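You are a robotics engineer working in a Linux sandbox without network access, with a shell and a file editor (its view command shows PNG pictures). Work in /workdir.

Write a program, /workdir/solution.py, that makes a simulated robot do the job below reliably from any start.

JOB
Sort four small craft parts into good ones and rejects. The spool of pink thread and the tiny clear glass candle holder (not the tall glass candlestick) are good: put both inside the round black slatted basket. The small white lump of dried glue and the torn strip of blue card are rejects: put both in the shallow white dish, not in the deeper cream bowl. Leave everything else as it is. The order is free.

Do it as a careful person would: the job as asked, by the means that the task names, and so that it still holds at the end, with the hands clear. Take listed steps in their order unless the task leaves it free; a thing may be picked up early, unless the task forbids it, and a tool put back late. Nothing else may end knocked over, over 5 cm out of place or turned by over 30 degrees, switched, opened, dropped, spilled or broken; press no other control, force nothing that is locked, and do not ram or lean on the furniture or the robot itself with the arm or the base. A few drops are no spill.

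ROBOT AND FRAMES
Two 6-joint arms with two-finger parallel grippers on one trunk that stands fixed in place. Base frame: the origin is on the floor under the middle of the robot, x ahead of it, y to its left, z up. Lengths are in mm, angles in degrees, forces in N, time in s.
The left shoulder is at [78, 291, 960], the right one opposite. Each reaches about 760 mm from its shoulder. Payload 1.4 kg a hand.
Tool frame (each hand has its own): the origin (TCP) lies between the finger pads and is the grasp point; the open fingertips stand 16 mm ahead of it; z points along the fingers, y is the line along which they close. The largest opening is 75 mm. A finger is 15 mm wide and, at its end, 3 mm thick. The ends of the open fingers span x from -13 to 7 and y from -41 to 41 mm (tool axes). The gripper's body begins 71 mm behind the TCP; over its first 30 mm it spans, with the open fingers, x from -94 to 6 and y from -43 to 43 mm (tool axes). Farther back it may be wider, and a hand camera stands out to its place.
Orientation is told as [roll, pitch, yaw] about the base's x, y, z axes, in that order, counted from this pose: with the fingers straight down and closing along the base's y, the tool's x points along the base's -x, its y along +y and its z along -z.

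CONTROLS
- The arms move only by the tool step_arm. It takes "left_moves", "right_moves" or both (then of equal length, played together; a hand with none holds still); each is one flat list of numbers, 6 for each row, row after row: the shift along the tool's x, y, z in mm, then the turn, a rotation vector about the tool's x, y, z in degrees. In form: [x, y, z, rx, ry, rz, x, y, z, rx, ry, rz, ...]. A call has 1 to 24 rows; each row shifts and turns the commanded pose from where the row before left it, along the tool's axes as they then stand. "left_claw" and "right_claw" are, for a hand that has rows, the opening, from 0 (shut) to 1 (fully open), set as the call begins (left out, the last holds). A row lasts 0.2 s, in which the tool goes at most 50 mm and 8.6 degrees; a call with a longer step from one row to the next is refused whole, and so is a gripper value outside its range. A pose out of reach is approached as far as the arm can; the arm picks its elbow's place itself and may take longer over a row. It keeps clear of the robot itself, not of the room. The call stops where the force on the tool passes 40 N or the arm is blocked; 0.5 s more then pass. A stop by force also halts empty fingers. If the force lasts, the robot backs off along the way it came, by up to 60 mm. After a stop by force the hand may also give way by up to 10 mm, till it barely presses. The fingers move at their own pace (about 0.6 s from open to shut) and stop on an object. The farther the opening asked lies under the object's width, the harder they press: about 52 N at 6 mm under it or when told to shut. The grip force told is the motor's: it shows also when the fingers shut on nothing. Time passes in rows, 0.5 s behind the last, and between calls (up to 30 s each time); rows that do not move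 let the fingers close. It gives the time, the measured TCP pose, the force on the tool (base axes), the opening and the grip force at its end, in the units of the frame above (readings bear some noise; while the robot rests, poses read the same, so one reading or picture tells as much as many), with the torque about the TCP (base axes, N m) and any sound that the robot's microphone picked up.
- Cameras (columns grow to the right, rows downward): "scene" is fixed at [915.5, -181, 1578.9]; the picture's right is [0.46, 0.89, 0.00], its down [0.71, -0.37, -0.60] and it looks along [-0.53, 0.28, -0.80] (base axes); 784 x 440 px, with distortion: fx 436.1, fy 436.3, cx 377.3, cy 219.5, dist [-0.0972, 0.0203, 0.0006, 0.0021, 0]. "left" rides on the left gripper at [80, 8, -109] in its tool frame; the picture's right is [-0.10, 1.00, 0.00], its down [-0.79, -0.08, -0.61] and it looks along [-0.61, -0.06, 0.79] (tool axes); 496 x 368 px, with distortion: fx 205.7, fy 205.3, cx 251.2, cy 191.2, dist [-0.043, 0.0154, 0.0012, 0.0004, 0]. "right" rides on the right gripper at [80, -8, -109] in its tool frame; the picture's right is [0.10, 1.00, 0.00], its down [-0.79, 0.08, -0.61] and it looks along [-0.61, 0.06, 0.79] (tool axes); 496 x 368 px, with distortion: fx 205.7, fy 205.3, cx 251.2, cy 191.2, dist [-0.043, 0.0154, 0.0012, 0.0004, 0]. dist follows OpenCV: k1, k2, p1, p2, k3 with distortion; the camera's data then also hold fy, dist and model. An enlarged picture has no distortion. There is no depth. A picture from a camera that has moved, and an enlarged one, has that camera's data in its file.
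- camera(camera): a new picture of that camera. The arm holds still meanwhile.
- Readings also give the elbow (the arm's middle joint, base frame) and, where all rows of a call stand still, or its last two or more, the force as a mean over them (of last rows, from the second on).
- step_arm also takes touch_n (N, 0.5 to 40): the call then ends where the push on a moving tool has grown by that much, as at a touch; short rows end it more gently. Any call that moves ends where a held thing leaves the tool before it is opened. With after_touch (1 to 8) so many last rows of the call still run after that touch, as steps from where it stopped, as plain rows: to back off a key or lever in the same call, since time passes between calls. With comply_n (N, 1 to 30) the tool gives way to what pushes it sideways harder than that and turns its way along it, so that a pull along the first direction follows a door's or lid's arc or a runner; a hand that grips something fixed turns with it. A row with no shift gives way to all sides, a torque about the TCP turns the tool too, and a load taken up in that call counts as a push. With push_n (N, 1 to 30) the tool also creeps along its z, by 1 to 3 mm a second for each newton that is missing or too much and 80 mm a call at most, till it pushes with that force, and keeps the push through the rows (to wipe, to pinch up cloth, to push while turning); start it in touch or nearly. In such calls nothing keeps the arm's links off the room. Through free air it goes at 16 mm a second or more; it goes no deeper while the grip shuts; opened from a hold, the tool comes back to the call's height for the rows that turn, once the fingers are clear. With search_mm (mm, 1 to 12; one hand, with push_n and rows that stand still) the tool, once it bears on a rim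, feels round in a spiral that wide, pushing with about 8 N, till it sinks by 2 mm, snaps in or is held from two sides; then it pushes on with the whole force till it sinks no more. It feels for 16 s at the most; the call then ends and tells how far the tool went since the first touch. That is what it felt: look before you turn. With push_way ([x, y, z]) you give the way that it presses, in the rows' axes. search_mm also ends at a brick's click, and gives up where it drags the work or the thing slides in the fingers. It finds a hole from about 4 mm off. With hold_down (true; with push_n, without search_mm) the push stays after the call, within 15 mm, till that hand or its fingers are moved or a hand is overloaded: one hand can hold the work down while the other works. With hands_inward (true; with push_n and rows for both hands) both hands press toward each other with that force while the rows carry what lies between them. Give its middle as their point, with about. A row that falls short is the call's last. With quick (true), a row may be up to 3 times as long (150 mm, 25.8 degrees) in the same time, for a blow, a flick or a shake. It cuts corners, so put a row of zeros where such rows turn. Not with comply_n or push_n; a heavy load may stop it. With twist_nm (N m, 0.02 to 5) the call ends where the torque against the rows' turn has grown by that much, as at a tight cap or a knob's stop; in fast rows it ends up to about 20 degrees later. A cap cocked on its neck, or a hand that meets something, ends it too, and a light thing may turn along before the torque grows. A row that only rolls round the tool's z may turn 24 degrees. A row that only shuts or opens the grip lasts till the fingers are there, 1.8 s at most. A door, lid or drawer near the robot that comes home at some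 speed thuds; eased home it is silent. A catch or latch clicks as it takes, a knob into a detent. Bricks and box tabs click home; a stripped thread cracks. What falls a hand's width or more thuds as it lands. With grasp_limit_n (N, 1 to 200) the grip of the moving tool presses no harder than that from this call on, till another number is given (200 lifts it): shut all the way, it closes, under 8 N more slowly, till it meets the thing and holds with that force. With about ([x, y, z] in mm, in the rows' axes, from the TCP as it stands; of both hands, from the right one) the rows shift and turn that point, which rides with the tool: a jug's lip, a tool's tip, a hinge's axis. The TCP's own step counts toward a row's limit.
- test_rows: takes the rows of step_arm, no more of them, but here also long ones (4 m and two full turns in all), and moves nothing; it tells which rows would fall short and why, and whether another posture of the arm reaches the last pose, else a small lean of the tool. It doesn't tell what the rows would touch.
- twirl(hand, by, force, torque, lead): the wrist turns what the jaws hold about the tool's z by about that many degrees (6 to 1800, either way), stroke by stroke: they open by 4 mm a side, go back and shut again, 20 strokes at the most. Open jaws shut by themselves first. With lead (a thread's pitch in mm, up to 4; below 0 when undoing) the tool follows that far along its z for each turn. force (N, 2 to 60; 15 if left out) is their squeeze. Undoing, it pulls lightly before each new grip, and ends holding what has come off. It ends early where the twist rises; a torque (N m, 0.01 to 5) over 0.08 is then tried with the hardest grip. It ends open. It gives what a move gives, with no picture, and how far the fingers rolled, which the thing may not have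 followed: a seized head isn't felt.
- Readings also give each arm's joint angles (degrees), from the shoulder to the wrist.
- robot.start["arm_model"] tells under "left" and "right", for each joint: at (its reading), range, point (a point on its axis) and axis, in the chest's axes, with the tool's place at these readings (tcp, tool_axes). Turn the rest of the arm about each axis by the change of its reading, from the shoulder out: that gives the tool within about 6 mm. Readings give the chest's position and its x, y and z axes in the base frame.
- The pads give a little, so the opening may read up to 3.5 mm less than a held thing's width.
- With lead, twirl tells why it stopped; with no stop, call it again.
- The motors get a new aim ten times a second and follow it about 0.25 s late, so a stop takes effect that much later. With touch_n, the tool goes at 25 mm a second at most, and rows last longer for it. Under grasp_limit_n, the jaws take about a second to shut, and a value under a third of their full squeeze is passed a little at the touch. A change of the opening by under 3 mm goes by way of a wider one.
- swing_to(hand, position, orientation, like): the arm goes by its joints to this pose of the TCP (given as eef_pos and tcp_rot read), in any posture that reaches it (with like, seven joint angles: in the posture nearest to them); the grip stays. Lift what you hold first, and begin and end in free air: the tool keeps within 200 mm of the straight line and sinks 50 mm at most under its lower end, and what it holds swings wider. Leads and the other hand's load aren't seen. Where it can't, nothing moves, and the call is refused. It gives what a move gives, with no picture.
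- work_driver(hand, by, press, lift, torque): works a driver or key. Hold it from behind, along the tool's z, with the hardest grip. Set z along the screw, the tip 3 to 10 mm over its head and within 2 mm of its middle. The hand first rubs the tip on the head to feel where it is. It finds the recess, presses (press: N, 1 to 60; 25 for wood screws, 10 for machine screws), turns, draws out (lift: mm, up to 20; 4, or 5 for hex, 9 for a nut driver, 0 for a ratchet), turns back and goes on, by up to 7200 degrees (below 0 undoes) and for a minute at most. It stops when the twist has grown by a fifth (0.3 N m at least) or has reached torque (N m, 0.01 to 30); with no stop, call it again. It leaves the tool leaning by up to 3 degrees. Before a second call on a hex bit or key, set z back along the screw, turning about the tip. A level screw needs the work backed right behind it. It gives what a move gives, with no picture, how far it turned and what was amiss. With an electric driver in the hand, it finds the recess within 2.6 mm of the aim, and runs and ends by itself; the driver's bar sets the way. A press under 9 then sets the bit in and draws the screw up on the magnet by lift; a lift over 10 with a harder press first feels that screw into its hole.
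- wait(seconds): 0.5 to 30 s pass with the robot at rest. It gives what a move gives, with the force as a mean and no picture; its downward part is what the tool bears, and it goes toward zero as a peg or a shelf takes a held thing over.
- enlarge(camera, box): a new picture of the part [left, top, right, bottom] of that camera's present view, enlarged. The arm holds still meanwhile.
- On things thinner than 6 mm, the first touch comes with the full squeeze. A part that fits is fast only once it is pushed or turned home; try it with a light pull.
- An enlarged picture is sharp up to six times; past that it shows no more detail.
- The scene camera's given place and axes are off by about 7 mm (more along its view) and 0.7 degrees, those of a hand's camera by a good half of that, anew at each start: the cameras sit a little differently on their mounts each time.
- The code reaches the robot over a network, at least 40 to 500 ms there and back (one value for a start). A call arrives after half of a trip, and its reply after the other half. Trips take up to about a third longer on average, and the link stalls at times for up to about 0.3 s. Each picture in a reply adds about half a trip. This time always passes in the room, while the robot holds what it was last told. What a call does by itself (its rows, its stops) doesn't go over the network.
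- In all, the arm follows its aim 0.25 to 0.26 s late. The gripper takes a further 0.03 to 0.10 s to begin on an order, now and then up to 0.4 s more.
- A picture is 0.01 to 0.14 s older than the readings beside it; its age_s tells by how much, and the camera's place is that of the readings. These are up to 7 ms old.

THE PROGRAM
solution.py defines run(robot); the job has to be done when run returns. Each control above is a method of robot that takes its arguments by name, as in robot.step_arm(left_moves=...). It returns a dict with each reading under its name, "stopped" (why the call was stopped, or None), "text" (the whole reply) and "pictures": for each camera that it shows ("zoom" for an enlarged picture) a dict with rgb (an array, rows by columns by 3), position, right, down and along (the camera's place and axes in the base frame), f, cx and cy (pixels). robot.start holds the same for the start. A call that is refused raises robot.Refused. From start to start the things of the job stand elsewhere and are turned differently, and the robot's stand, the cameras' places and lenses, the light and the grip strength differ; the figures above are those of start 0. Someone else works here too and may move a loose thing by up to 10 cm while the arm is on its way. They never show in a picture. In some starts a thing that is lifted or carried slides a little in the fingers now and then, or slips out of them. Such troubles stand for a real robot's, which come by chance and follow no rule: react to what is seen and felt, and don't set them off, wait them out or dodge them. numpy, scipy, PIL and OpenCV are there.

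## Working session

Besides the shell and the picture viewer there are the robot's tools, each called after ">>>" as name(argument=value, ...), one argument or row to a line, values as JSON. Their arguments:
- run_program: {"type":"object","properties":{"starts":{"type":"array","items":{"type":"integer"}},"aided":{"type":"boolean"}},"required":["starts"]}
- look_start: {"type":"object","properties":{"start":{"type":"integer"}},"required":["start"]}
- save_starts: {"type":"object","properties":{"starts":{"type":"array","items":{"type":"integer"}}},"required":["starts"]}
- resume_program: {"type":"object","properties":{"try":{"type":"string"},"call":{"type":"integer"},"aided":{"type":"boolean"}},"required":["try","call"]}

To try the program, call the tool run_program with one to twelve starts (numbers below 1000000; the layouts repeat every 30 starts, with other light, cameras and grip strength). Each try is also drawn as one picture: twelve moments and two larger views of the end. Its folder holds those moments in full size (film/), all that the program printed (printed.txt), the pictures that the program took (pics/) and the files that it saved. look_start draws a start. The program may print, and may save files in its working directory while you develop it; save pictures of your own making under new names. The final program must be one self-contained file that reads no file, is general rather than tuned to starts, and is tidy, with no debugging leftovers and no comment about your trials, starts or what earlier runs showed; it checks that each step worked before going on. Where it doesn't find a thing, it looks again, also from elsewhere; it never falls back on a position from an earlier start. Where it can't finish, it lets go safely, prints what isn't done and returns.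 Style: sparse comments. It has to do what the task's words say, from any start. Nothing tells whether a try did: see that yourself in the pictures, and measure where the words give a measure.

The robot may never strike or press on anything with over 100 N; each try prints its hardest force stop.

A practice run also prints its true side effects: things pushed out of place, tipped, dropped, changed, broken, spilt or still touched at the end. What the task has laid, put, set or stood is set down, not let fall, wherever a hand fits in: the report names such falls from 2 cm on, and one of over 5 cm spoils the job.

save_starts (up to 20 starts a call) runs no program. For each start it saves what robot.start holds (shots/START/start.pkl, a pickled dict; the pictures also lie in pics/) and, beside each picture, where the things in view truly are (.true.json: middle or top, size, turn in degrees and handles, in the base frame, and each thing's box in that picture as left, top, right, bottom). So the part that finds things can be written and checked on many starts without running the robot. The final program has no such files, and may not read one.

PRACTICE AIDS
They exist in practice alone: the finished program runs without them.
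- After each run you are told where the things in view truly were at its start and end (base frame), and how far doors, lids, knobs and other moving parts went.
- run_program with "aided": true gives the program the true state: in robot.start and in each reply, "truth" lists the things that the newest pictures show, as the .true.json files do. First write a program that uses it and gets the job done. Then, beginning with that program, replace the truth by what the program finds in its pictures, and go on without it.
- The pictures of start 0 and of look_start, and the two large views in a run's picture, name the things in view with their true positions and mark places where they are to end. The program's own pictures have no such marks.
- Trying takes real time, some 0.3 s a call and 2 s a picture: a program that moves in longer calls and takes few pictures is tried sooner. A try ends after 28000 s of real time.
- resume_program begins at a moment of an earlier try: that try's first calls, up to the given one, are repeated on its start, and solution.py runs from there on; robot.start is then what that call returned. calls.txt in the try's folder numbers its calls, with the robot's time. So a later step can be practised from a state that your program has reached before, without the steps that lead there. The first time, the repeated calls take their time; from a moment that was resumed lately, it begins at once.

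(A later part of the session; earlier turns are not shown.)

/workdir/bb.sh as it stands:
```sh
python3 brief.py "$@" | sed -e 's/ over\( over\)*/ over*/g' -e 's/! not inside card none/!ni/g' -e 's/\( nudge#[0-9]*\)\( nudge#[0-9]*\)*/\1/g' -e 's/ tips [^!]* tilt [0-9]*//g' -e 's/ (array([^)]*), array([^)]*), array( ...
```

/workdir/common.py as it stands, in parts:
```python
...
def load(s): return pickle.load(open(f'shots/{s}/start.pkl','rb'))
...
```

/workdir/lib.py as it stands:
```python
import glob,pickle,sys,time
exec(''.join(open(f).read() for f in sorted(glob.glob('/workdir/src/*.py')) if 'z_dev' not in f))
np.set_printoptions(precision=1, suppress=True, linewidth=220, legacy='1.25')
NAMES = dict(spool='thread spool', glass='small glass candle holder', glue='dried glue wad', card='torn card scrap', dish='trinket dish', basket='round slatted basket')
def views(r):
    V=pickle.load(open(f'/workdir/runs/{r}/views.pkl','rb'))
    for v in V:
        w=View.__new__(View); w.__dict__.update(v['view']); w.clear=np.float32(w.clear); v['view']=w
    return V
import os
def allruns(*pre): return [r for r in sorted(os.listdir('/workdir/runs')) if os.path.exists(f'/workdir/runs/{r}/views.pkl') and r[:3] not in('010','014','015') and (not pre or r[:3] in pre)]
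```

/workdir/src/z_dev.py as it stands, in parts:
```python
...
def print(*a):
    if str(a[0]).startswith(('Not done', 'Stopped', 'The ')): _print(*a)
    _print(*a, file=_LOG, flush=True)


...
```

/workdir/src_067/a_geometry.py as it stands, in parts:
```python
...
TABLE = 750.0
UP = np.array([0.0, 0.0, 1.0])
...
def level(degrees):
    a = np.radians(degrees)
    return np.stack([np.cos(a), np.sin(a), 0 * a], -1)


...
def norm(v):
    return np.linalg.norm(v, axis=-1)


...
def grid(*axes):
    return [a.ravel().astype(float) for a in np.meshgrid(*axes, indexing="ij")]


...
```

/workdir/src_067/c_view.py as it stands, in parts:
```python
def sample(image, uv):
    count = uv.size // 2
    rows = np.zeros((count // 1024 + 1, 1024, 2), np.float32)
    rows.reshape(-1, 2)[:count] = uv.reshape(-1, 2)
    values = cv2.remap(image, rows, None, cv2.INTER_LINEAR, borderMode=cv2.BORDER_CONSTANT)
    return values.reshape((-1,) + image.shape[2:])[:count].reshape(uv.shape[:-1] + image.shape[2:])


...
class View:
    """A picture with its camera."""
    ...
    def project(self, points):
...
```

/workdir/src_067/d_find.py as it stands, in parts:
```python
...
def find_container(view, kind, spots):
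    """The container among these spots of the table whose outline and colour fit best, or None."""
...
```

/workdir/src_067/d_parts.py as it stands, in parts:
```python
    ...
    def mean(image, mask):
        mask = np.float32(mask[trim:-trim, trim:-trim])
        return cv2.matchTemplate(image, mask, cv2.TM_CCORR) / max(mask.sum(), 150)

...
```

>>> run_program(
  starts=[375,376,362,378,379,360,361,363,364,365,366,367],
  aided=true,
)

```text
start 375: the program ran to its end; ended at 225 s after 155 calls; force stops 0; side effects: torn header on the floor; torn header was dropped, not set down; picture: runs/068_start375/film.png
truly, at the start (base frame, mm): thread spool middle [570.0, -126.0, 771.0], turned 106.0 degrees; round slatted basket middle [700.0, -202.0, 788.0], turned 117.0 degrees; small glass candle holder middle [417.0, 13.0, 764.0], turned -118.0 degrees; dried glue wad middle [329.0, 29.0, 756.0], turned 161.0 degrees; trinket dish middle [564.0, 12.0, 762.0], turned -138.0 degrees; torn card scrap middle [347.0, -91.0, 759.0], turned 142.0 degrees; ring light middle [549.0, 215.0, 955.0], turned -45.0 degrees; ring light key middle [528.0, 203.0, 772.0], slid to -0.0 (shut 0.0, open 2.0); eraser middle [589.0, -267.0, 756.0], turned -45.0 degrees
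truly, at the end (base frame, mm): thread spool middle [570.0, -126.0, 771.0], turned 106.0 degrees; round slatted basket middle [700.0, -202.0, 788.0], turned 117.0 degrees; small glass candle holder middle [417.0, 13.0, 764.0], turned -118.0 degrees; dried glue wad middle [329.0, 29.0, 756.0], turned 161.0 degrees; trinket dish middle [564.0, 12.0, 762.0], turned -138.0 degrees; torn card scrap middle [316.0, -168.0, 4.0], turned -20.0 degrees; glued vase middle [290.0, 542.0, 802.0], turned -45.0 degrees; shallow plastic tub middle [309.0, 562.0, 777.0], turned -28.0 degrees
truly, parts that move: ring light key slides from 0 (shut) to 2 (open) mm: -0 at the start, -0 to -0 on the way, -0 at the end
Not done: the card is not in the dish.

start 376: the program ran to its end; ended at 147 s after 80 calls; force stops 0; side effects: none; picture: runs/068_start376/film.png
truly, at the start (base frame, mm): thread spool middle [576.0, -105.0, 771.0], turned 118.0 degrees; round slatted basket middle [747.0, -146.0, 788.0], turned -171.0 degrees; small glass candle holder middle [606.0, 12.0, 764.0], turned 122.0 degrees; dried glue wad middle [330.0, 28.0, 756.0], turned -152.0 degrees; trinket dish middle [430.0, 115.0, 762.0], turned -134.0 degrees; torn card scrap middle [457.0, -128.0, 759.0], turned -40.0 degrees; ring light middle [549.0, 286.0, 955.0], turned -45.0 degrees; eraser middle [589.0, -196.0, 756.0], turned -45.0 degrees; ring light key middle [528.0, 274.0, 772.0], slid to -0.0 (shut 0.0, open 2.0)
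truly, at the end (base frame, mm): thread spool middle [576.0, -105.0, 771.0], turned 118.0 degrees; round slatted basket middle [747.0, -146.0, 788.0], turned -171.0 degrees; small glass candle holder middle [606.0, 12.0, 764.0], turned 122.0 degrees; dried glue wad middle [330.0, 28.0, 756.0], turned -152.0 degrees; trinket dish middle [430.0, 115.0, 762.0], turned -134.0 degrees; torn card scrap middle [426.0, 119.0, 769.0], turned 43.0 degrees; glued vase middle [290.0, 613.0, 802.0], turned -45.0 degrees; shallow plastic tub middle [309.0, 633.0, 777.0], turned -28.0 degrees; silver glitter jar lid middle [168.0, 834.0, 866.0], turned -45.0 degrees; silver glitter jar middle [168.0, 834.0, 811.0], turned -45.0 degrees; glue bottle lid middle [95.0, 894.0, 861.0], turned 105.0 degrees
truly, parts that move: ring light key slides from 0 (shut) to 2 (open) mm: -0 at the start, -0 to -0 on the way, -0 at the end

start 362: the program ran to its end; ended at 153 s after 75 calls; force stops 0; side effects: none; picture: runs/068_start362/film.png
truly, at the start (base frame, mm): thread spool middle [620.0, 25.0, 771.0], turned -1.0 degrees; round slatted basket middle [737.0, -133.0, 788.0], turned -36.0 degrees; small glass candle holder middle [562.0, -70.0, 764.0], turned 128.0 degrees; dried glue wad middle [374.0, 104.0, 756.0], turned 69.0 degrees; trinket dish middle [512.0, 53.0, 762.0], turned -44.0 degrees; torn card scrap middle [440.0, -98.0, 759.0], turned -23.0 degrees; ring light middle [585.0, 251.0, 955.0], turned -45.0 degrees; eraser middle [624.0, -231.0, 756.0], turned -45.0 degrees; ring light key middle [563.0, 239.0, 772.0], slid to -0.0 (shut 0.0, open 2.0)
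truly, at the end (base frame, mm): thread spool middle [620.0, 25.0, 771.0], turned -1.0 degrees; round slatted basket middle [737.0, -133.0, 788.0], turned -36.0 degrees; small glass candle holder middle [562.0, -70.0, 764.0], turned 128.0 degrees; dried glue wad middle [374.0, 104.0, 756.0], turned 69.0 degrees; trinket dish middle [512.0, 53.0, 762.0], turned -44.0 degrees; torn card scrap middle [518.0, 57.0, 770.0], turned 129.0 degrees; glue dish middle [211.0, 684.0, 763.0], turned -26.0 degrees; glued vase middle [325.0, 578.0, 802.0], turned -45.0 degrees; silver glitter jar lid middle [203.0, 799.0, 866.0], turned -45.0 degrees; flat glue brush middle [57.0, 774.0, 756.0], turned -53.0 degrees; shallow plastic tub middle [344.0, 598.0, 777.0], turned -28.0 degrees; silver glitter jar middle [203.0, 799.0, 811.0], turned -45.0 degrees; glue bottle lid middle [130.0, 858.0, 861.0], turned 105.0 degrees; glue bottle middle [130.0, 858.0, 807.0], turned 105.0 degrees; tall glass candlestick middle [296.0, 825.0, 852.0], turned -35.0 degrees
truly, parts that move: ring light key slides from 0 (shut) to 2 (open) mm: -0 at the start, -0 to -0 on the way, -0 at the end

start 378: the program ran to its end; ended at 180 s after 96 calls; force stops 0; side effects: none; picture: runs/068_start378/film.png
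truly, at the start (base frame, mm): thread spool middle [505.0, -212.0, 771.0], turned 147.0 degrees; round slatted basket middle [617.0, -130.0, 788.0], turned -39.0 degrees; small glass candle holder middle [497.0, -76.0, 764.0], turned -45.0 degrees; dried glue wad middle [339.0, 79.0, 756.0], turned 131.0 degrees; trinket dish middle [470.0, 47.0, 762.0], turned 101.0 degrees; torn card scrap middle [395.0, -121.0, 759.0], turned -77.0 degrees; ring light middle [549.0, 215.0, 955.0], turned -45.0 degrees; eraser middle [589.0, -267.0, 756.0], turned -45.0 degrees; ring light key middle [528.0, 203.0, 772.0], slid to -0.0 (shut 0.0, open 2.0)
truly, at the end (base frame, mm): thread spool middle [505.0, -212.0, 771.0], turned 147.0 degrees; round slatted basket middle [617.0, -130.0, 788.0], turned -39.0 degrees; small glass candle holder middle [497.0, -76.0, 764.0], turned -45.0 degrees; dried glue wad middle [339.0, 79.0, 756.0], turned 131.0 degrees; trinket dish middle [468.0, 47.0, 762.0], turned 108.0 degrees; torn card scrap middle [462.0, 57.0, 767.0], turned -142.0 degrees; glue dish middle [176.0, 648.0, 763.0], turned -26.0 degrees; glued vase middle [290.0, 542.0, 802.0], turned -45.0 degrees; silver glitter jar lid middle [168.0, 764.0, 866.0], turned -45.0 degrees; flat glue brush middle [22.0, 739.0, 756.0], turned -53.0 degrees; shallow plastic tub middle [309.0, 562.0, 777.0], turned -28.0 degrees; silver glitter jar middle [168.0, 764.0, 811.0], turned -45.0 degrees; glue bottle lid middle [95.0, 823.0, 861.0], turned 105.0 degrees; plastic offcut middle [94.0, 780.0, 751.0], turned -38.0 degrees; glue bottle middle [95.0, 823.0, 807.0], turned 105.0 degrees; tall glass candlestick middle [261.0, 790.0, 852.0], turned -35.0 degrees
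truly, parts that move: ring light key slides from 0 (shut) to 2 (open) mm: -0 at the start, -0 to -0 on the way, -0 at the end; tripod clamp jaw slides from -2 (shut) to 20 (open) mm: -0.3 at the start, -0.3 to -0.3 on the way, -0.3 at the end

start 379: the program ran to its end; ended at 151 s after 87 calls; force stops 0; side effects: none; picture: runs/068_start379/film.png
truly, at the start (base frame, mm): thread spool middle [479.0, 33.0, 771.0], turned -93.0 degrees; round slatted basket middle [730.0, 2.0, 788.0], turned -45.0 degrees; small glass candle holder middle [540.0, -18.0, 764.0], turned -52.0 degrees; dried glue wad middle [371.0, 93.0, 756.0], turned -23.0 degrees; trinket dish middle [474.0, 185.0, 762.0], turned -138.0 degrees; torn card scrap middle [490.0, -66.0, 759.0], turned -178.0 degrees; ring light middle [585.0, 321.0, 955.0], turned -45.0 degrees; ring light key middle [563.0, 309.0, 772.0], slid to -0.0 (shut 0.0, open 2.0)
truly, at the end (base frame, mm): thread spool middle [479.0, 33.0, 771.0], turned -93.0 degrees; round slatted basket middle [730.0, 2.0, 788.0], turned -45.0 degrees; small glass candle holder middle [540.0, -18.0, 764.0], turned -52.0 degrees; dried glue wad middle [371.0, 93.0, 756.0], turned -23.0 degrees; trinket dish middle [474.0, 185.0, 762.0], turned -138.0 degrees; torn card scrap middle [478.0, 182.0, 771.0], turned -134.0 degrees; glued vase middle [325.0, 648.0, 802.0], turned -45.0 degrees; glue dish middle [211.0, 755.0, 763.0], turned -26.0 degrees; shallow plastic tub middle [344.0, 668.0, 777.0], turned -28.0 degrees; flat glue brush middle [57.0, 845.0, 756.0], turned -53.0 degrees; silver glitter jar lid middle [203.0, 870.0, 866.0], turned -45.0 degrees; silver glitter jar middle [203.0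, 870.0, 811.0], turned -45.0 degrees
truly, parts that move: ring light key slides from 0 (shut) to 2 (open) mm: -0 at the start, -0 to -0 on the way, -0 at the end

start 360: the program ran to its end; ended at 132 s after 77 calls; force stops 0; side effects: none; picture: runs/068_start360/film.png
truly, at the start (base frame, mm): thread spool middle [414.0, 54.0, 771.0], turned 78.0 degrees; round slatted basket middle [659.0, 2.0, 788.0], turned -45.0 degrees; small glass candle holder middle [361.0, 30.0, 764.0], turned 104.0 degrees; dried glue wad middle [292.0, 131.0, 756.0], turned -29.0 degrees; trinket dish middle [542.0, 111.0, 762.0], turned -141.0 degrees; torn card scrap middle [452.0, -44.0, 759.0], turned 53.0 degrees; ring light middle [514.0, 321.0, 955.0], turned -45.0 degrees; ring light key middle [493.0, 309.0, 772.0], slid to -0.0 (shut 0.0, open 2.0); eraser middle [553.0, -161.0, 756.0], turned -45.0 degrees; wide glue brush middle [624.0, 175.0, 756.0], turned -41.0 degrees; brush water cup middle [596.0, 401.0, 793.0], turned -45.0 degrees
truly, at the end (base frame, mm): thread spool middle [414.0, 54.0, 771.0], turned 78.0 degrees; round slatted basket middle [659.0, 2.0, 788.0], turned -45.0 degrees; small glass candle holder middle [361.0, 30.0, 764.0], turned 104.0 degrees; dried glue wad middle [292.0, 131.0, 756.0], turned -29.0 degrees; trinket dish middle [542.0, 111.0, 762.0], turned -141.0 degrees; torn card scrap middle [548.0, 107.0, 771.0], turned 39.0 degrees; glued vase middle [255.0, 648.0, 802.0], turned -45.0 degrees; shallow plastic tub middle [274.0, 668.0, 777.0], turned -28.0 degrees; glue dish middle [141.0, 754.0, 763.0], turned -26.0 degrees; silver glitter jar lid middle [133.0, 870.0, 866.0], turned -45.0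 degrees; flat glue brush middle [-13.0, 845.0, 756.0], turned -53.0 degrees; silver glitter jar middle [133.0, 870.0, 811.0], turned -45.0 degrees
truly, parts that move: ring light key slides from 0 (shut) to 2 (open) mm: -0 at the start, -0 to -0 on the way, -0 at the end

start 361: the program ran to its end; ended at 142 s after 83 calls; force stops 0; side effects: none; picture: runs/068_start361/film.png
truly, at the start (base frame, mm): thread spool middle [526.0, -233.0, 771.0], turned 47.0 degrees; round slatted basket middle [695.0, -104.0, 788.0], turned -45.0 degrees; small glass candle holder middle [445.0, -55.0, 764.0], turned -125.0 degrees; dried glue wad middle [429.0, -118.0, 756.0], turned -54.0 degrees; trinket dish middle [567.0, 14.0, 762.0], turned 65.0 degrees; torn card scrap middle [478.0, -165.0, 759.0], turned -8.0 degrees; ring light middle [549.0, 215.0, 955.0], turned -45.0 degrees; ring light key middle [528.0, 203.0, 772.0], slid to -0.0 (shut 0.0, open 2.0)
truly, at the end (base frame, mm): thread spool middle [526.0, -233.0, 771.0], turned 47.0 degrees; round slatted basket middle [695.0, -104.0, 788.0], turned -45.0 degrees; small glass candle holder middle [445.0, -55.0, 764.0], turned -125.0 degrees; dried glue wad middle [429.0, -118.0, 756.0], turned -54.0 degrees; trinket dish middle [566.0, 14.0, 762.0], turned 65.0 degrees; torn card scrap middle [562.0, 9.0, 771.0], turned -21.0 degrees; glue dish middle [176.0, 648.0, 763.0], turned -26.0 degrees; glued vase middle [290.0, 542.0, 802.0], turned -45.0 degrees; flat glue brush middle [22.0, 739.0, 756.0], turned -53.0 degrees; silver glitter jar middle [168.0, 764.0, 811.0], turned -45.0 degrees; shallow plastic tub middle [309.0, 562.0, 777.0], turned -28.0 degrees;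 glue bottle lid middle [95.0, 823.0, 861.0], turned 105.0 degrees; plastic offcut middle [93.0, 780.0, 751.0], turned -38.0 degrees; glue bottle middle [95.0, 823.0, 807.0], turned 105.0 degrees; tall glass candlestick middle [260.0, 790.0, 852.0], turned -35.0 degrees; print key middle [366.0, 798.0, 1007.0], slid to -0.0 (shut 0.0, open 2.0)
truly, parts that move: ring light key slides from 0 (shut) to 2 (open) mm: -0 at the start, -0 to -0 on the way, -0 at the end; tripod clamp jaw slides from -2 (shut) to 20 (open) mm: -0.3 at the start, -0.3 to -0.3 on the way, -0.3 at the end; print key slides from 0 (shut) to 2 (open) mm: -0 at the start, -0 to -0 on the way, -0 at the end

start 363: the program ran to its end; ended at 147 s after 78 calls; force stops 0; side effects: none; picture: runs/068_start363/film.png
truly, at the start (base frame, mm): thread spool middle [532.0, -126.0, 771.0], turned -67.0 degrees; round slatted basket middle [684.0, -103.0, 788.0], turned -44.0 degrees; small glass candle holder middle [558.0, -33.0, 764.0], turned -120.0 degrees; dried glue wad middle [380.0, -35.0, 756.0], turned -145.0 degrees; trinket dish middle [476.0, 131.0, 762.0], turned 138.0 degrees; torn card scrap middle [489.0, -41.0, 759.0], turned 146.0 degrees; ring light middle [549.0, 286.0, 955.0], turned -45.0 degrees; ring light key middle [528.0, 274.0, 772.0], slid to -0.0 (shut 0.0, open 2.0)
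truly, at the end (base frame, mm): thread spool middle [532.0, -126.0, 771.0], turned -67.0 degrees; round slatted basket middle [684.0, -103.0, 788.0], turned -44.0 degrees; small glass candle holder middle [558.0, -33.0, 764.0], turned -120.0 degrees; dried glue wad middle [380.0, -35.0, 756.0], turned -145.0 degrees; trinket dish middle [476.0, 131.0, 762.0], turned 138.0 degrees; torn card scrap middle [481.0, 127.0, 771.0], turned -145.0 degrees; glued vase middle [290.0, 613.0, 802.0], turned -45.0 degrees; shallow plastic tub middle [309.0, 633.0, 777.0], turned -28.0 degrees
truly, parts that move: ring light key slides from 0 (shut) to 2 (open) mm: -0 at the start, -0 to -0 on the way, -0 at the end

start 364: the program ran to its end; ended at 146 s after 85 calls; force stops 0; side effects: none; picture: runs/068_start364/film.png
truly, at the start (base frame, mm): thread spool middle [371.0, -30.0, 771.0], turned 83.0 degrees; round slatted basket middle [624.0, -33.0, 788.0], turned -45.0 degrees; small glass candle holder middle [395.0, -80.0, 764.0], turned 160.0 degrees; dried glue wad middle [382.0, 52.0, 756.0], turned -34.0 degrees; trinket dish middle [475.0, 115.0, 762.0], turned -45.0 degrees; torn card scrap middle [503.0, -112.0, 759.0], turned 42.0 degrees; ring light middle [479.0, 286.0, 955.0], turned -45.0 degrees; eraser middle [518.0, -196.0, 756.0], turned -45.0 degrees; ring light key middle [457.0, 274.0, 772.0], slid to -0.0 (shut 0.0, open 2.0); wide glue brush middle [589.0, 139.0, 756.0], turned -41.0 degrees
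truly, at the end (base frame, mm): thread spool middle [371.0, -30.0, 771.0], turned 83.0 degrees; round slatted basket middle [624.0, -33.0, 788.0], turned -45.0 degrees; small glass candle holder middle [395.0, -80.0, 764.0], turned 160.0 degrees; dried glue wad middle [382.0, 52.0, 756.0], turned -34.0 degrees; trinket dish middle [475.0, 115.0, 762.0], turned -45.0 degrees; torn card scrap middle [480.0, 110.0, 769.0], turned 45.0 degrees; glued vase middle [219.0, 613.0, 802.0], turned -45.0 degrees; shallow plastic tub middle [238.0, 633.0, 777.0], turned -28.0 degrees; glue dish middle [105.0, 719.0, 763.0], turned -26.0 degrees; silver glitter jar lid middle [97.0, 834.0, 866.0], turned -45.0 degrees; silver glitter jar middle [97.0, 834.0, 811.0], turned -45.0 degrees; flat glue brush middle [-49.0, 810.0, 756.0], turned -53.0 degrees; glue bottle lid middle [24.0, 894.0, 861.0], turned 105.0 degrees; tall glass candlestick middle [190.0, 861.0, 852.0], turned -35.0 degrees; print key middle [295.0, 868.0, 1007.0], slid to -0.0 (shut 0.0, open 2.0); glue bottle middle [24.0, 894.0, 807.0], turned 105.0 degrees
truly, parts that move: ring light key slides from 0 (shut) to 2 (open) mm: -0 at the start, -0 to -0 on the way, -0 at the end; tripod clamp jaw slides from -2 (shut) to 20 (open) mm: -0.3 at the start, -0.3 to -0.3 on the way, -0.3 at the end; print key slides from 0 (shut) to 2 (open) mm: -0 at the start, -0 to -0 on the way, -0 at the end

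start 365: the program ran to its end; ended at 202 s after 117 calls; force stops 0; side effects: none; picture: runs/068_start365/film.png
truly, at the start (base frame, mm): thread spool middle [400.0, -74.0, 771.0], turned -156.0 degrees; round slatted basket middle [653.0, -133.0, 788.0], turned 54.0 degrees; small glass candle holder middle [533.0, 24.0, 764.0], turned 17.0 degrees; dried glue wad middle [282.0, -15.0, 756.0], turned -125.0 degrees; trinket dish middle [395.0, 101.0, 762.0], turned 149.0 degrees; torn card scrap middle [467.0, -153.0, 759.0], turned -171.0 degrees; ring light middle [514.0, 251.0, 955.0], turned -45.0 degrees; eraser middle [553.0, -231.0, 756.0], turned -45.0 degrees; ring light key middle [493.0, 238.0, 772.0], slid to -0.0 (shut 0.0, open 2.0)
truly, at the end (base frame, mm): thread spool middle [400.0, -74.0, 771.0], turned -156.0 degrees; round slatted basket middle [653.0, -133.0, 788.0], turned 54.0 degrees; small glass candle holder middle [533.0, 24.0, 764.0], turned 17.0 degrees; dried glue wad middle [282.0, -15.0, 756.0], turned -125.0 degrees; trinket dish middle [395.0, 101.0, 762.0], turned 149.0 degrees; torn card scrap middle [402.0, 96.0, 770.0], turned -127.0 degrees; glued vase middle [254.0, 578.0, 802.0], turned -45.0 degrees; glue dish middle [140.0, 684.0, 763.0], turned -26.0 degrees; shallow plastic tub middle [273.0, 598.0, 777.0], turned -28.0 degrees; silver glitter jar lid middle [133.0, 799.0, 866.0], turned -45.0 degrees; silver glitter jar middle [133.0, 799.0, 811.0], turned -45.0 degrees; flat glue brush middle [-14.0, 774.0, 756.0], turned -53.0 degrees; glue bottle lid middle [60.0, 858.0, 861.0], turned 105.0 degrees; tall glass candlestick middle [225.0, 825.0, 852.0], turned -35.0 degrees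; glue bottle middle [60.0, 858.0, 807.0], turned 105.0 degrees
truly, parts that move: ring light key slides from 0 (shut) to 2 (open) mm: -0 at the start, -0 to -0 on the way, -0 at the end; tripod clamp jaw slides from -2 (shut) to 20 (open) mm: -0.3 at the start, -0.3 to -0.3 on the way, -0.3 at the end

start 366: the program ran to its end; ended at 165 s after 79 calls; force stops 0; side effects: none; picture: runs/068_start366/film.png
truly, at the start (base frame, mm): thread spool middle [525.0, -106.0, 771.0], turned -164.0 degrees; round slatted basket middle [624.0, -33.0, 788.0], turned -45.0 degrees; small glass candle holder middle [446.0, -114.0, 764.0], turned -129.0 degrees; dried glue wad middle [279.0, 65.0, 756.0], turned -47.0 degrees; trinket dish middle [480.0, 66.0, 762.0], turned 129.0 degrees; torn card scrap middle [383.0, -44.0, 759.0], turned -26.0 degrees; ring light middle [479.0, 286.0, 955.0], turned -45.0 degrees; eraser middle [518.0, -196.0, 756.0], turned -45.0 degrees; ring light key middle [457.0, 274.0, 772.0], slid to -0.0 (shut 0.0, open 2.0); wide glue brush middle [589.0, 139.0, 756.0], turned -41.0 degrees
truly, at the end (base frame, mm): thread spool middle [525.0, -106.0, 771.0], turned -164.0 degrees; round slatted basket middle [624.0, -33.0, 788.0], turned -45.0 degrees; small glass candle holder middle [446.0, -114.0, 764.0], turned -129.0 degrees; dried glue wad middle [279.0, 65.0, 756.0], turned -47.0 degrees; trinket dish middle [480.0, 66.0, 762.0], turned 129.0 degrees; torn card scrap middle [490.0, 61.0, 772.0], turned 46.0 degrees; glued vase middle [219.0, 613.0, 802.0], turned -45.0 degrees; shallow plastic tub middle [238.0, 633.0, 777.0], turned -28.0 degrees; glue dish middle [105.0, 719.0, 763.0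], turned -26.0 degrees; silver glitter jar middle [97.0, 834.0, 811.0], turned -45.0 degrees; flat glue brush middle [-49.0, 810.0, 756.0], turned -53.0 degrees; tall glass candlestick middle [190.0, 861.0, 852.0], turned -35.0 degrees; plastic offcut middle [23.0, 851.0, 751.0], turned -38.0 degrees
truly, parts that move: ring light key slides from 0 (shut) to 2 (open) mm: -0 at the start, -0 to -0 on the way, -0 at the end; tripod clamp jaw slides from -2 (shut) to 20 (open) mm: -0.3 at the start, -0.3 to -0.3 on the way, -0.3 at the end

start 367: the program ran to its end; ended at 135 s after 81 calls; force stops 0; side effects: none; picture: runs/068_start367/film.png
truly, at the start (base frame, mm): thread spool middle [414.0, -74.0, 771.0], turned -111.0 degrees; round slatted basket middle [624.0, -34.0, 788.0], turned -45.0 degrees; small glass candle holder middle [470.0, -45.0, 764.0], turned 99.0 degrees; dried glue wad middle [319.0, 119.0, 756.0], turned 76.0 degrees; trinket dish middle [491.0, 102.0, 762.0], turned 143.0 degrees; torn card scrap middle [370.0, 36.0, 759.0], turned 30.0 degrees; ring light middle [479.0, 286.0, 955.0], turned -45.0 degrees; ring light key middle [457.0, 274.0, 772.0], slid to -0.0 (shut 0.0, open 2.0); wide glue brush middle [589.0, 139.0, 756.0], turned -41.0 degrees; brush water cup middle [561.0, 366.0, 793.0], turned -45.0 degrees; bead bowl middle [629.0, 262.0, 773.0], turned -45.0 degrees; eraser middle [518.0, -196.0, 756.0], turned -45.0 degrees
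truly, at the end (base frame, mm): thread spool middle [414.0, -74.0, 771.0], turned -111.0 degrees; round slatted basket middle [624.0, -34.0, 788.0], turned -45.0 degrees; small glass candle holder middle [470.0, -45.0, 764.0], turned 99.0 degrees; dried glue wad middle [319.0, 119.0, 756.0], turned 76.0 degrees; trinket dish middle [491.0, 102.0, 762.0], turned 143.0 degrees; torn card scrap middle [488.0, 110.0, 772.0], turned 44.0 degrees; glued vase middle [219.0, 613.0, 802.0], turned -45.0 degrees; shallow plastic tub middle [238.0, 633.0, 777.0], turned -28.0 degrees; glue dish middle [105.0, 719.0, 763.0], turned -26.0 degrees; silver glitter jar lid middle [98.0, 834.0, 866.0], turned -45.0 degrees; silver glitter jar middle [98.0, 834.0, 811.0], turned -45.0 degrees; flat glue brush middle [-49.0, 810.0, 756.0], turned -53.0 degrees; tall glass candlestick middle [190.0, 861.0, 852.0], turned -35.0 degrees; glue bottle lid middle [25.0, 894.0, 861.0], turned 105.0 degrees; plastic offcut middle [23.0, 851.0, 751.0], turned -38.0 degrees; glue bottle middle [25.0, 894.0, 807.0], turned 105.0 degrees
truly, parts that move: ring light key slides from 0 (shut) to 2 (open) mm: -0 at the start, -0 to -0 on the way, -0 at the end; tripod clamp jaw slides from -2 (shut) to 20 (open) mm: -0.3 at the start, -0.3 to -0.3 on the way, -0.3 at the end
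```

```bash
cd /workdir && bash bb.sh 068 2>&1 | head -60; grep -v -e sight -e ' look' -e OVER runs/068_start375/dev.txt | cut -c1-200 | head -40
```

```text
068_start360 
   CARD s0.89(1,-2) s0.84(1,-2) L-1.9 g17.2 f7 ! DROP rho 91 -> r 91 z 759 tilt 0 rel -42 !putback#30 gap0.0 !ni survey 
   CARD s0.82(0,-1) s0.79(0,-1) L-1.5 g17.2 f9 f9 mv:card(-3,4,-2)#69 ! END r 7 z 771 tilt 13
068_start361 
   CARD s0.90(3,-4) s0.87(1,-4) L1.1 g17.6 f9 ! DROP rho 74 -> r 78 z 759 tilt 0 rel 74 !putback#31 gap0.0 !ni survey over* 
   CARD s0.80(1,-2) s0.77(0,-2) L0.9 g14.9 f8 f9 nudge#73 mv:card(1,4,-2)#75 ! END r 6 z 771 tilt 10
068_start362 
   CARD s0.91(-4,2) s0.87(-6,3) L2.8 g16.6 f7 ! DROP rho 102 -> r 101 z 759 tilt 0 rel -41 !putback#28 gap0.0 !ni survey 
   CARD s0.90(0,2) s0.88(0,2) L2.0 g17.2 f6 f6 mv:card(-4,-4,-4)#67 ! END r 7 z 770 tilt 25
068_start363 
   CARD s0.73(0,0) s0.73(0,1) L-1.3 g17.3 f9 ! DROP rho 85 -> r 89 z 759 tilt 0 rel 57 !putback#30 gap0.0 !ni survey 
   CARD s0.76(-2,0) s0.75(-1,0) L1.3 mv:card(-2,-6,0)#55 g16.5 f7 f7 mv:card(-3,3,-3)#70 ! END r 6 z 771 tilt 13
068_start364 
   CARD s0.87(0,1) s0.78(0,1) L1.9 g16.2 f8 ! DROP rho 92 -> r 96 z 759 tilt 0 rel -67 !putback#31 gap0.0 !ni survey over* 
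   CARD s0.83(1,0) s0.71(1,0) L0.9 L0.9 g16.2 f8 f8 mv:card(-4,2,-5)#77 ! END r 7 z 769 tilt 21
068_start365 
   CARD s0.88(0,-1) s0.86(0,0) L-0.7 mv:card(1,-4,0)#22 g16.6 f8 ! DROP rho 96 -> r 105 z 759 tilt 0 rel -85 !putback#30 gap0.0 !ni survey 
   CARD s0.87(0,0) s0.86(0,0) L-0.3 !eased#59 gap23.9 L-0.2 STOP#63left !failed#67 gap74.5 !ni survey 
   CARD s0.85(1,0) s0.83(0,-1) L-0.0 g17.3 f8 f8 mv:card(-2,2,-4)#103 !ni over* ! peer card True ! END r 8 z 770 tilt 25
068_start366 
   CARD s0.85(-2,0) s0.79(-4,2) L1.0 g16.8 f9 ! DROP rho 84 -> r 87 z 759 tilt 0 rel -66 !putback#31 gap0.0 !ni survey 
   CARD s0.65(-2,1) s0.59(-4,2) L0.9 g17.1 f8 f8 ! END r 11 z 772 tilt 20
068_start367 
   CARD s0.88(0,0) s0.87(0,0) L-0.2 !eased#23 gap24.5 L-0.6 g17.5 f9 ! DROP rho 91 -> r 95 z 759 tilt 0 rel -18 !putback#33 gap0.0 !ni survey 
   CARD s0.86(0,0) s0.84(-1,-1) L-0.0 g17.5 f11 f11 mv:card(2,-1,-4)#73 ! END r 8 z 772 tilt 13
068_start375 
   CARD s0.88(-1,3) s0.86(-2,3) L2.7 ! flap  #34 ! flap  #36 STOP#38left mv:card(-30,-75,-755)#40 !failed#42 gap75.1 !ni survey over* !ni ! peer card False survey over* !ni ! peer card False survey over* !ni ! peer card False survey over* !ni ! peer card False ! END r 306 z 4 tilt 117 Not done: the card is not in the dish.
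068_start376 
   CARD s0.88(1,1) s0.83(0,2) L2.1 !eased#23 gap24.2 L2.8 g17.2 f9 ! DROP rho 70 -> r 88 z 759 tilt 0 rel 78 !putback#35 gap0.0 !ni survey 
   CARD s0.87(-3,0) s0.72(-2,0) L0.7 g17.6 f10 f10 mv:card(6,-6,-8)#72 ! END r 5 z 769 tilt 20
068_start378 
   CARD s0.90(-1,0) s0.86(0,1) L3.0 mv:card(8,2,0)#22 !eased#24 gap23.6 L2.2 g16.5 f7 ! DROP rho 71 -> r 83 z 767 tilt 117 rel -12 !putback#34 gap0.0 !ni survey over* 
   CARD s0.88(5,3) s0.85(7,3) nudge#60 mv:card(15,-2,-13)#60 L0.7 mv:card(-1,7,3)#65 ! flap  #73 ! flap  #75 g0.0 f7 f7 mv:card(0,-1,-7)#88 ! END r 11 z 767 tilt 142
068_start379 
   CARD s0.85(4,-2) s0.81(4,-2) L-2.7 mv:card(1,-4,0)#21 !eased#23 gap23.7 L-2.9 g17.4 f12 ! DROP rho 83 -> r 89 z 759 tilt 0 rel 89 !putback#33 gap0.0 !ni survey 
   CARD s0.73(-1,0) s0.58(0,-1) L0.6 !eased#64 gap27.0 L1.0 g16.6 f8 f9 mv:card(-2,2,-6)#79 ! END r 5 z 771 tilt 14
SURVEY ['glass', 'spool', 'card', 'glue']
PICK card 33.1 card 0.91 at [339. -96.] yaw 142 err [-5.3 -0.3] eyaw 0
  plan tilt 3 yaw -9 roll -71 gap 42 r 345 skew 0
  spot card 0.88 at [343. -92.] yaw 140 err [-1.6  3.6] eyaw -2 (close 0.88)
  plan tilt 2 yaw -9 roll -74 gap 42 r 350 skew 0
  spot card 0.86 at [342. -92.] yaw 140 err [-2.8  3.5] eyaw -2 (close 0.86)
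  plan tilt 2 yaw -9 roll -74 gap 42 r 350 skew 0
  landed  #22 tips 2.7 cmd [  2.    0.8 -10.6] F [-1.  -1.   7.1] gap 41.9 0.1 obj(tool) [-5.3  1.3 11.9] z 759.0 tilt 0
  shut    #24 tips 2.4 cmd [ -1.4  -1.7 -10.2] F [-0.6 -1.   6.5] gap 24.0 2.8 obj(tool) [-4.3 -3.  11.4] z 759.0 tilt 0
  shut    #25 tips 2.5 cmd [ -0.7  -0.6 -10.2] F [-1.6 -1.2  6.2] gap 21.6 7.9 obj(tool) [-4.2 -1.7 11.4] z 759.0 tilt 0
  shut    #26 tips 2.5 cmd [ -0.6  -0.5 -10.2] F [-2.  -1.4  5.9] gap 21.3 6.6 obj(tool) [-4.2 -1.5 11.4] z 759.0 tilt 0
  ! flap  #34 tips 7.4 cmd [2.5 2.1 5.8] F [ 0.4 -0.8 -2.4] gap 23.2 0.1 obj(tool) [-4.1  2.6 16.4] z 759.0 tilt 0
  shut    #35 tips 12.0 cmd [2.  1.2 1.3] F [ 0.  -1.   0.3] gap 7.6 10.0 obj(tool) [-3.2 -1.2 20.8] z 759.0 tilt 0
  ! flap  #36 tips 12.1 cmd [2.  1.1 1.2] F [-0.4 -0.2  0.6] gap 7.6 10.9 obj(tool) [-3.2 -1.3 20.9] z 759.0 tilt 0
  shut    #37 tips 19.6 cmd [ 1.7  1.1 -6.3] F [-1.6 -2.4  4.5] gap 0.0 11.5 obj(tool) [-3.1 -1.7 28.5] z 759.0 tilt 0
  STOP call 38 stopped in row 3 (right hand): the held thing left the tool; the commanded pose is now the measured one
  MOVED torn card scrap [346.0, -93.0, 759.0] [316.0, -168.0, 4.0] call 40
  ! failed #42 tips 74.5 cmd [2.8 2.  5. ] F [ 0.7 -0.2 -1.7] gap 75.1 0.1 obj(tool) [108.9 -64.3 832.7] z 4.0 tilt 117
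! not inside card none
SURVEY ['card']
! not inside card none
! peer card False
SURVEY ['card']
! not inside card none
! peer card False
SURVEY ['card']
! not inside card none
! peer card False
SURVEY ['card']
! not inside card none
! peer card False
! END r 306 z 4 tilt 117
Not done: the card is not in the dish.
end cpu 49
```

```bash
cd /workdir && cat src/c_view.py | sed -n 1,110p
```

```text
def sample(image, uv):
    count = uv.size // 2
    rows = np.zeros((count // 1024 + 1, 1024, 2), np.float32)
    rows.reshape(-1, 2)[:count] = uv.reshape(-1, 2)
    values = cv2.remap(image, rows, None, cv2.INTER_LINEAR, borderMode=cv2.BORDER_CONSTANT)
    return values.reshape((-1,) + image.shape[2:])[:count].reshape(uv.shape[:-1] + image.shape[2:])


def blur(image, sigma):
    return cv2.GaussianBlur(image, (0, 0), sigma)


def disc(radius):
    size = 2 * int(round(radius)) + 1
    return cv2.getStructuringElement(cv2.MORPH_ELLIPSE, (size, size))


class View:
    """A picture with its camera."""

    def __init__(self, picture):
        self.rgb = np.asarray(picture["rgb"])
        self.position = np.array(picture["position"], float)
        self.axes = self.stated = np.array([picture["right"], picture["down"], picture["along"]], float)
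        self.f = np.array([picture["f"], picture.get("fy", picture["f"])])
        self.centre = np.array([picture["cx"], picture["cy"]])
        self.dist = picture.get("dist", np.zeros(5))
        self.size = np.array(self.rgb.shape[1::-1])
        self.clear = np.zeros(self.rgb.shape[:2], np.float32)
        self.clear[4:-4, 4:-4] = 1

    def moved(self, pivot, twist, shift):
        view, Q = copy.copy(self), turn(twist)
        view.position, view.axes = pivot + shift + Q @ (self.position - pivot), self.axes @ Q.T
        return view

    def enlarged(self, picture):
        """An enlarged picture of the same camera, placed and masked as this one is."""
        view = View(picture)
        view.position, view.axes = self.position, view.axes @ self.stated.T @ self.axes
        pixels = np.stack(np.meshgrid(*map(np.arange, view.size)), -1)
        view.clear *= sample(self.clear, self.project(self.position + view.ray(pixels))) > 0.99
        return view

    def patch(self, at, size, along=None):
        """The picture of a camera in the same place that faces the point, at a fixed scale there."""
        view, half = copy.copy(self), int(size * SCALE / 2)
        along = at - self.position if along is None else along
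        right = np.cross(self.axes[1], along)
        view.axes = np.array([axis / norm(axis) for axis in (right, np.cross(along, right), along)])
        view.f, view.dist = np.full(2, SCALE * view.depth(at)), np.zeros(5)
        view.centre = half - SCALE * view.axes[:2] @ (at - self.position)
        offsets = np.stack(np.meshgrid(*[np.arange(-half, half + 1) / SCALE] * 2), -1)
        uv = self.project(at + offsets @ view.axes[:2])
        shrink = self.f[0] / norm(at - self.position) / SCALE
        view.rgb = sample(blur(self.rgb, 0.4 * shrink) if shrink > 1.5 else self.rgb, uv)
        view.clear = np.float32(sample(self.clear, uv) > 0.99)
        return view

    def ray(self, uv):
        return (uv - self.centre) / self.f @ self.axes[:2] + self.axes[2]

    def ground(self, uv, z):
        """Where the ray through a pixel of an undistorted picture meets that height."""
        ray = self.ray(uv)
        return self.position + ray * (z - self.position[2]) / min(ray[2], -0.05)

    def depth(self, points):
        return (points - self.position) @ self.axes[2]

    def overlooks(self, spots):
        """Those spots of the table that it sees, and not at a grazing angle."""
        steep = (norm(spots - self.position) < 2 * (self.position[2] - TABLE)) & (self.depth(spots) > 40)
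        return spots[steep & (np.abs(2 * self.project(spots) / self.size - 1).max(1) < 1.1)]

    def project(self, points):
        d = (points - self.position) @ self.axes.T
        x, y = (np.clip(d[..., i] / np.maximum(d[..., 2], 1e-3), -4, 4) for i in (0, 1))
        k1, k2, p1, p2, _ = self.dist
        r2 = x * x + y * y
        k = 1 + r2 * (k1 + r2 * k2)
        u = x * k + 2 * p1 * x * y + p2 * (r2 + 2 * x * x)
        v = y * k + 2 * p2 * x * y + p1 * (r2 + 2 * y * y)
        return np.stack([u, v], -1) * self.f + self.centre

    def mask(self, *bodies):
        """The pixels that these convex bodies cover."""
        image = np.zeros(self.clear.shape, np.uint8)
        for points in bodies:
            points = points[self.depth(points) > 5]
            if len(points):
                cv2.fillConvexPoly(image, cv2.convexHull(np.int32(16 * self.project(points))), 1, shift=4)
        return image

    def without(self, bodies, margin):
        view = copy.copy(self)
        for points in bodies:
            width = min(margin * self.f[0] / norm(points - self.position).mean(), 25)
            view.clear = view.clear * (1 - cv2.dilate(self.mask(points), disc(width)))
        return view

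    def outline(self, points, spacing):
        """Evenly spaced points on a convex thing's outline, with the outward normals in the picture."""
        points = points[self.depth(points) > 0.3 * norm(points - self.position)]
        if len(points) < 10:
            return np.zeros((0, 3)), np.zeros((0, 2))
        uv = self.project(points)
        ring = cv2.convexHull(uv.astype(np.float32), returnPoints=False)[:, 0]
```

```bash
cd /workdir && cat > t_edge.py <<'E'
from lib import *
import json
def find_edge(view):
    headings, depths = np.arange(30, 61, 1.0), np.arange(100, 350, 2.0)
    spots = (depths[:, None, None] * level(headings)[:, None, None] + np.arange(-450, 150, 10)[:, None] * level(headings + 90)[:, None, None] + TABLE * UP)
    colours = sample(np.log(view.rgb + np.float32(8)), view.project(spots))
    step = norm(np.median(colours[:, 3:] - colours[:, :-3], axis=2))
    i, j = np.unravel_index(step.argmax(), step.shape)
    other = step[:, np.abs(depths[:-3] - depths[j]) > 25].max()
    return headings[i], depths[j] + 3, step.max(), other
rows=[]
for s in sorted(map(int,os.listdir('shots'))):
    st=pickle.load(open(f'shots/{s}/start.pkl','rb'))
    v=View(st['pictures']['scene'])
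    T={t['name']:t for t in json.load(open(f'shots/{s}/pics/000_scene.true.json'))['things']}
    if 'ring light' not in T: continue
    ref=np.array(T['ring light']['centre'])@level(45)-540
    t=time.time();h,d,m,o=find_edge(v)
    p=(170+ref)*level(45)-280*level(135)
    rows.append((s,h,d-p@level(h),m,o))
rows=np.array(rows);np.set_printoptions(precision=2)
print(len(rows),time.time()-t);print(np.percentile(rows[:,1:],[0,5,25,50,75,95,100],axis=0))
print(rows[(np.abs(rows[:,2])>25)|(rows[:,3]<1.5*rows[:,4])])
E
python3 t_edge.py
```

```text
80 0.025567054748535156
[[ 43.   -53.64   0.14   0.06]
 [ 43.   -22.84   0.18   0.07]
 [ 45.   -10.84   0.25   0.09]
 [ 45.    -3.79   0.42   0.11]
 [ 46.     5.98   0.68   0.17]
 [ 46.    14.58   0.91   0.27]
 [ 47.    19.86   1.13   0.37]]
[[ 14.    44.   -42.29   0.16   0.15]
 [ 16.    46.   -22.51   0.19   0.13]
 [ 21.    45.   -37.43   0.26   0.17]
 [ 22.    43.     6.75   0.3    0.21]
 [ 30.    43.    -9.07   0.26   0.21]
 [110.    45.   -21.43   0.29   0.2 ]
 [112.    46.    -2.71   0.2    0.18]
 [113.    43.    16.22   0.2    0.17]
 [115.    46.     7.49   0.27   0.19]
 [122.    44.   -28.99   0.14   0.09]
 [134.    45.    -7.43   0.18   0.16]
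 [139.    45.   -53.64   0.22   0.16]]
```

```bash
cd /workdir && cat > t_edge.py <<'E'
from lib import *
import json
def find_edge(view,mode):
    headings, depths = np.arange(35, 56, 1.0), np.arange(100, 350, 2.0)
    spots = (depths[:, None, None] * level(headings)[:, None, None] + np.arange(-500, 200, 10)[:, None] * level(headings + 90)[:, None, None] + TABLE * UP)
    colours = sample(np.log(view.rgb + np.float32(8)), view.project(spots))
    d=colours[:, 3:] - colours[:, :-3]
    if mode==0: step = norm(np.median(d, axis=2))
    if mode==1: step = np.median(norm(d), axis=2)
    if mode==2: step = np.minimum(norm(d),0.25).mean(2)
    if mode==3:
        step = np.minimum(norm(d),0.25).mean(2)
        step = step[:,:-8]-np.max([step[:,k:k-8 or None] for k in (5,6,7,8)],axis=0)
    i, j = np.unravel_index(step.argmax(), step.shape)
    other = step[:, np.abs(depths[:step.shape[1]] - depths[j]) > 15].max()
    return headings[i], depths[j] + 3, step.max(), other
if not os.path.exists('edge.pkl'):
    D=[]
    for s in sorted(map(int,os.listdir('shots'))):
        st=pickle.load(open(f'shots/{s}/start.pkl','rb'))
        v=View(st['pictures']['scene'])
        T={t['name']:t for t in json.load(open(f'shots/{s}/pics/000_scene.true.json'))['things']}
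        if 'ring light' not in T or NAMES['basket'] not in T: continue
        ref=np.array(T['ring light']['centre'])@level(45)-540
        c=np.array(T[NAMES['basket']]['centre'])*[1,1,0]
        o,l=grid(np.arange(-40,41,4),np.arange(-40,41,4))
        b=find_container(v,'basket',c+np.column_stack([o,l,0*o+TABLE]))
        if b: D.append((s,v.__dict__,(170+ref)*level(45)-280*level(135)+(b.at-c)*[1,1,0]))
    pickle.dump(D,open('edge.pkl','wb'))
D=pickle.load(open('edge.pkl','rb'));np.set_printoptions(precision=2)
for mode in range(4):
    rows=[]
    for s,d,p in D:
        v=View.__new__(View);v.__dict__.update(d)
        h,d,m,o=find_edge(v,mode)
        rows.append((s,h,d-p@level(h),m,m/o))
    rows=np.array(rows)
    print('mode',mode,len(rows));print(np.percentile(rows[:,1:],[0,5,25,50,75,95,100],axis=0).T)
    print(rows[(np.abs(rows[:,2]-np.median(rows[:,2]))>10)])
E
python3 t_edge.py
```

```text
mode 0 80
[[ 43.    43.    44.    45.    45.    46.    46.  ]
 [-59.66 -29.61  -4.04  -1.55   1.08   5.27   7.94]
 [  0.1    0.13   0.21   0.35   0.61   0.81   0.9 ]
 [  1.02   1.15   1.58   2.7    3.57   9.68  12.84]]
[[ 14.    45.   -39.     0.12   1.02]
 [ 21.    45.   -45.27   0.21   1.66]
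 [110.    45.   -32.49   0.24   1.46]
 [134.    45.   -29.46   0.17   1.15]
 [139.    45.   -59.66   0.17   1.1 ]]
mode 1 80
[[44.   44.   45.   45.   45.   46.   46.  ]
 [-8.81 -5.63 -2.81 -0.7   1.55  5.46  8.76]
 [ 0.29  0.37  0.67  0.77  0.91  1.32  1.44]
 [ 1.16  1.72  2.71  3.7   4.6   6.27  7.68]]
[]
mode 2 80
[[ 43.    44.    44.    45.    45.    46.    46.  ]
 [-10.81  -8.31  -2.85  -0.59   2.21   5.41   9.7 ]
 [  0.18   0.19   0.2    0.21   0.23   0.24   0.24]
 [  1.02   1.06   1.15   1.25   1.37   1.55   1.67]]
[[ 38.    46.   -10.81   0.19   1.13]
 [121.    43.     9.7    0.21   1.1 ]]
mode 3 80
[[43.   44.   44.   45.   45.   46.   47.  ]
 [-8.49 -6.62 -2.66 -0.59  1.95  5.15  7.03]
 [ 0.07  0.09  0.1   0.12  0.13  0.15  0.17]
 [ 1.03  1.26  1.74  2.15  2.41  2.96  3.99]]
[]
```

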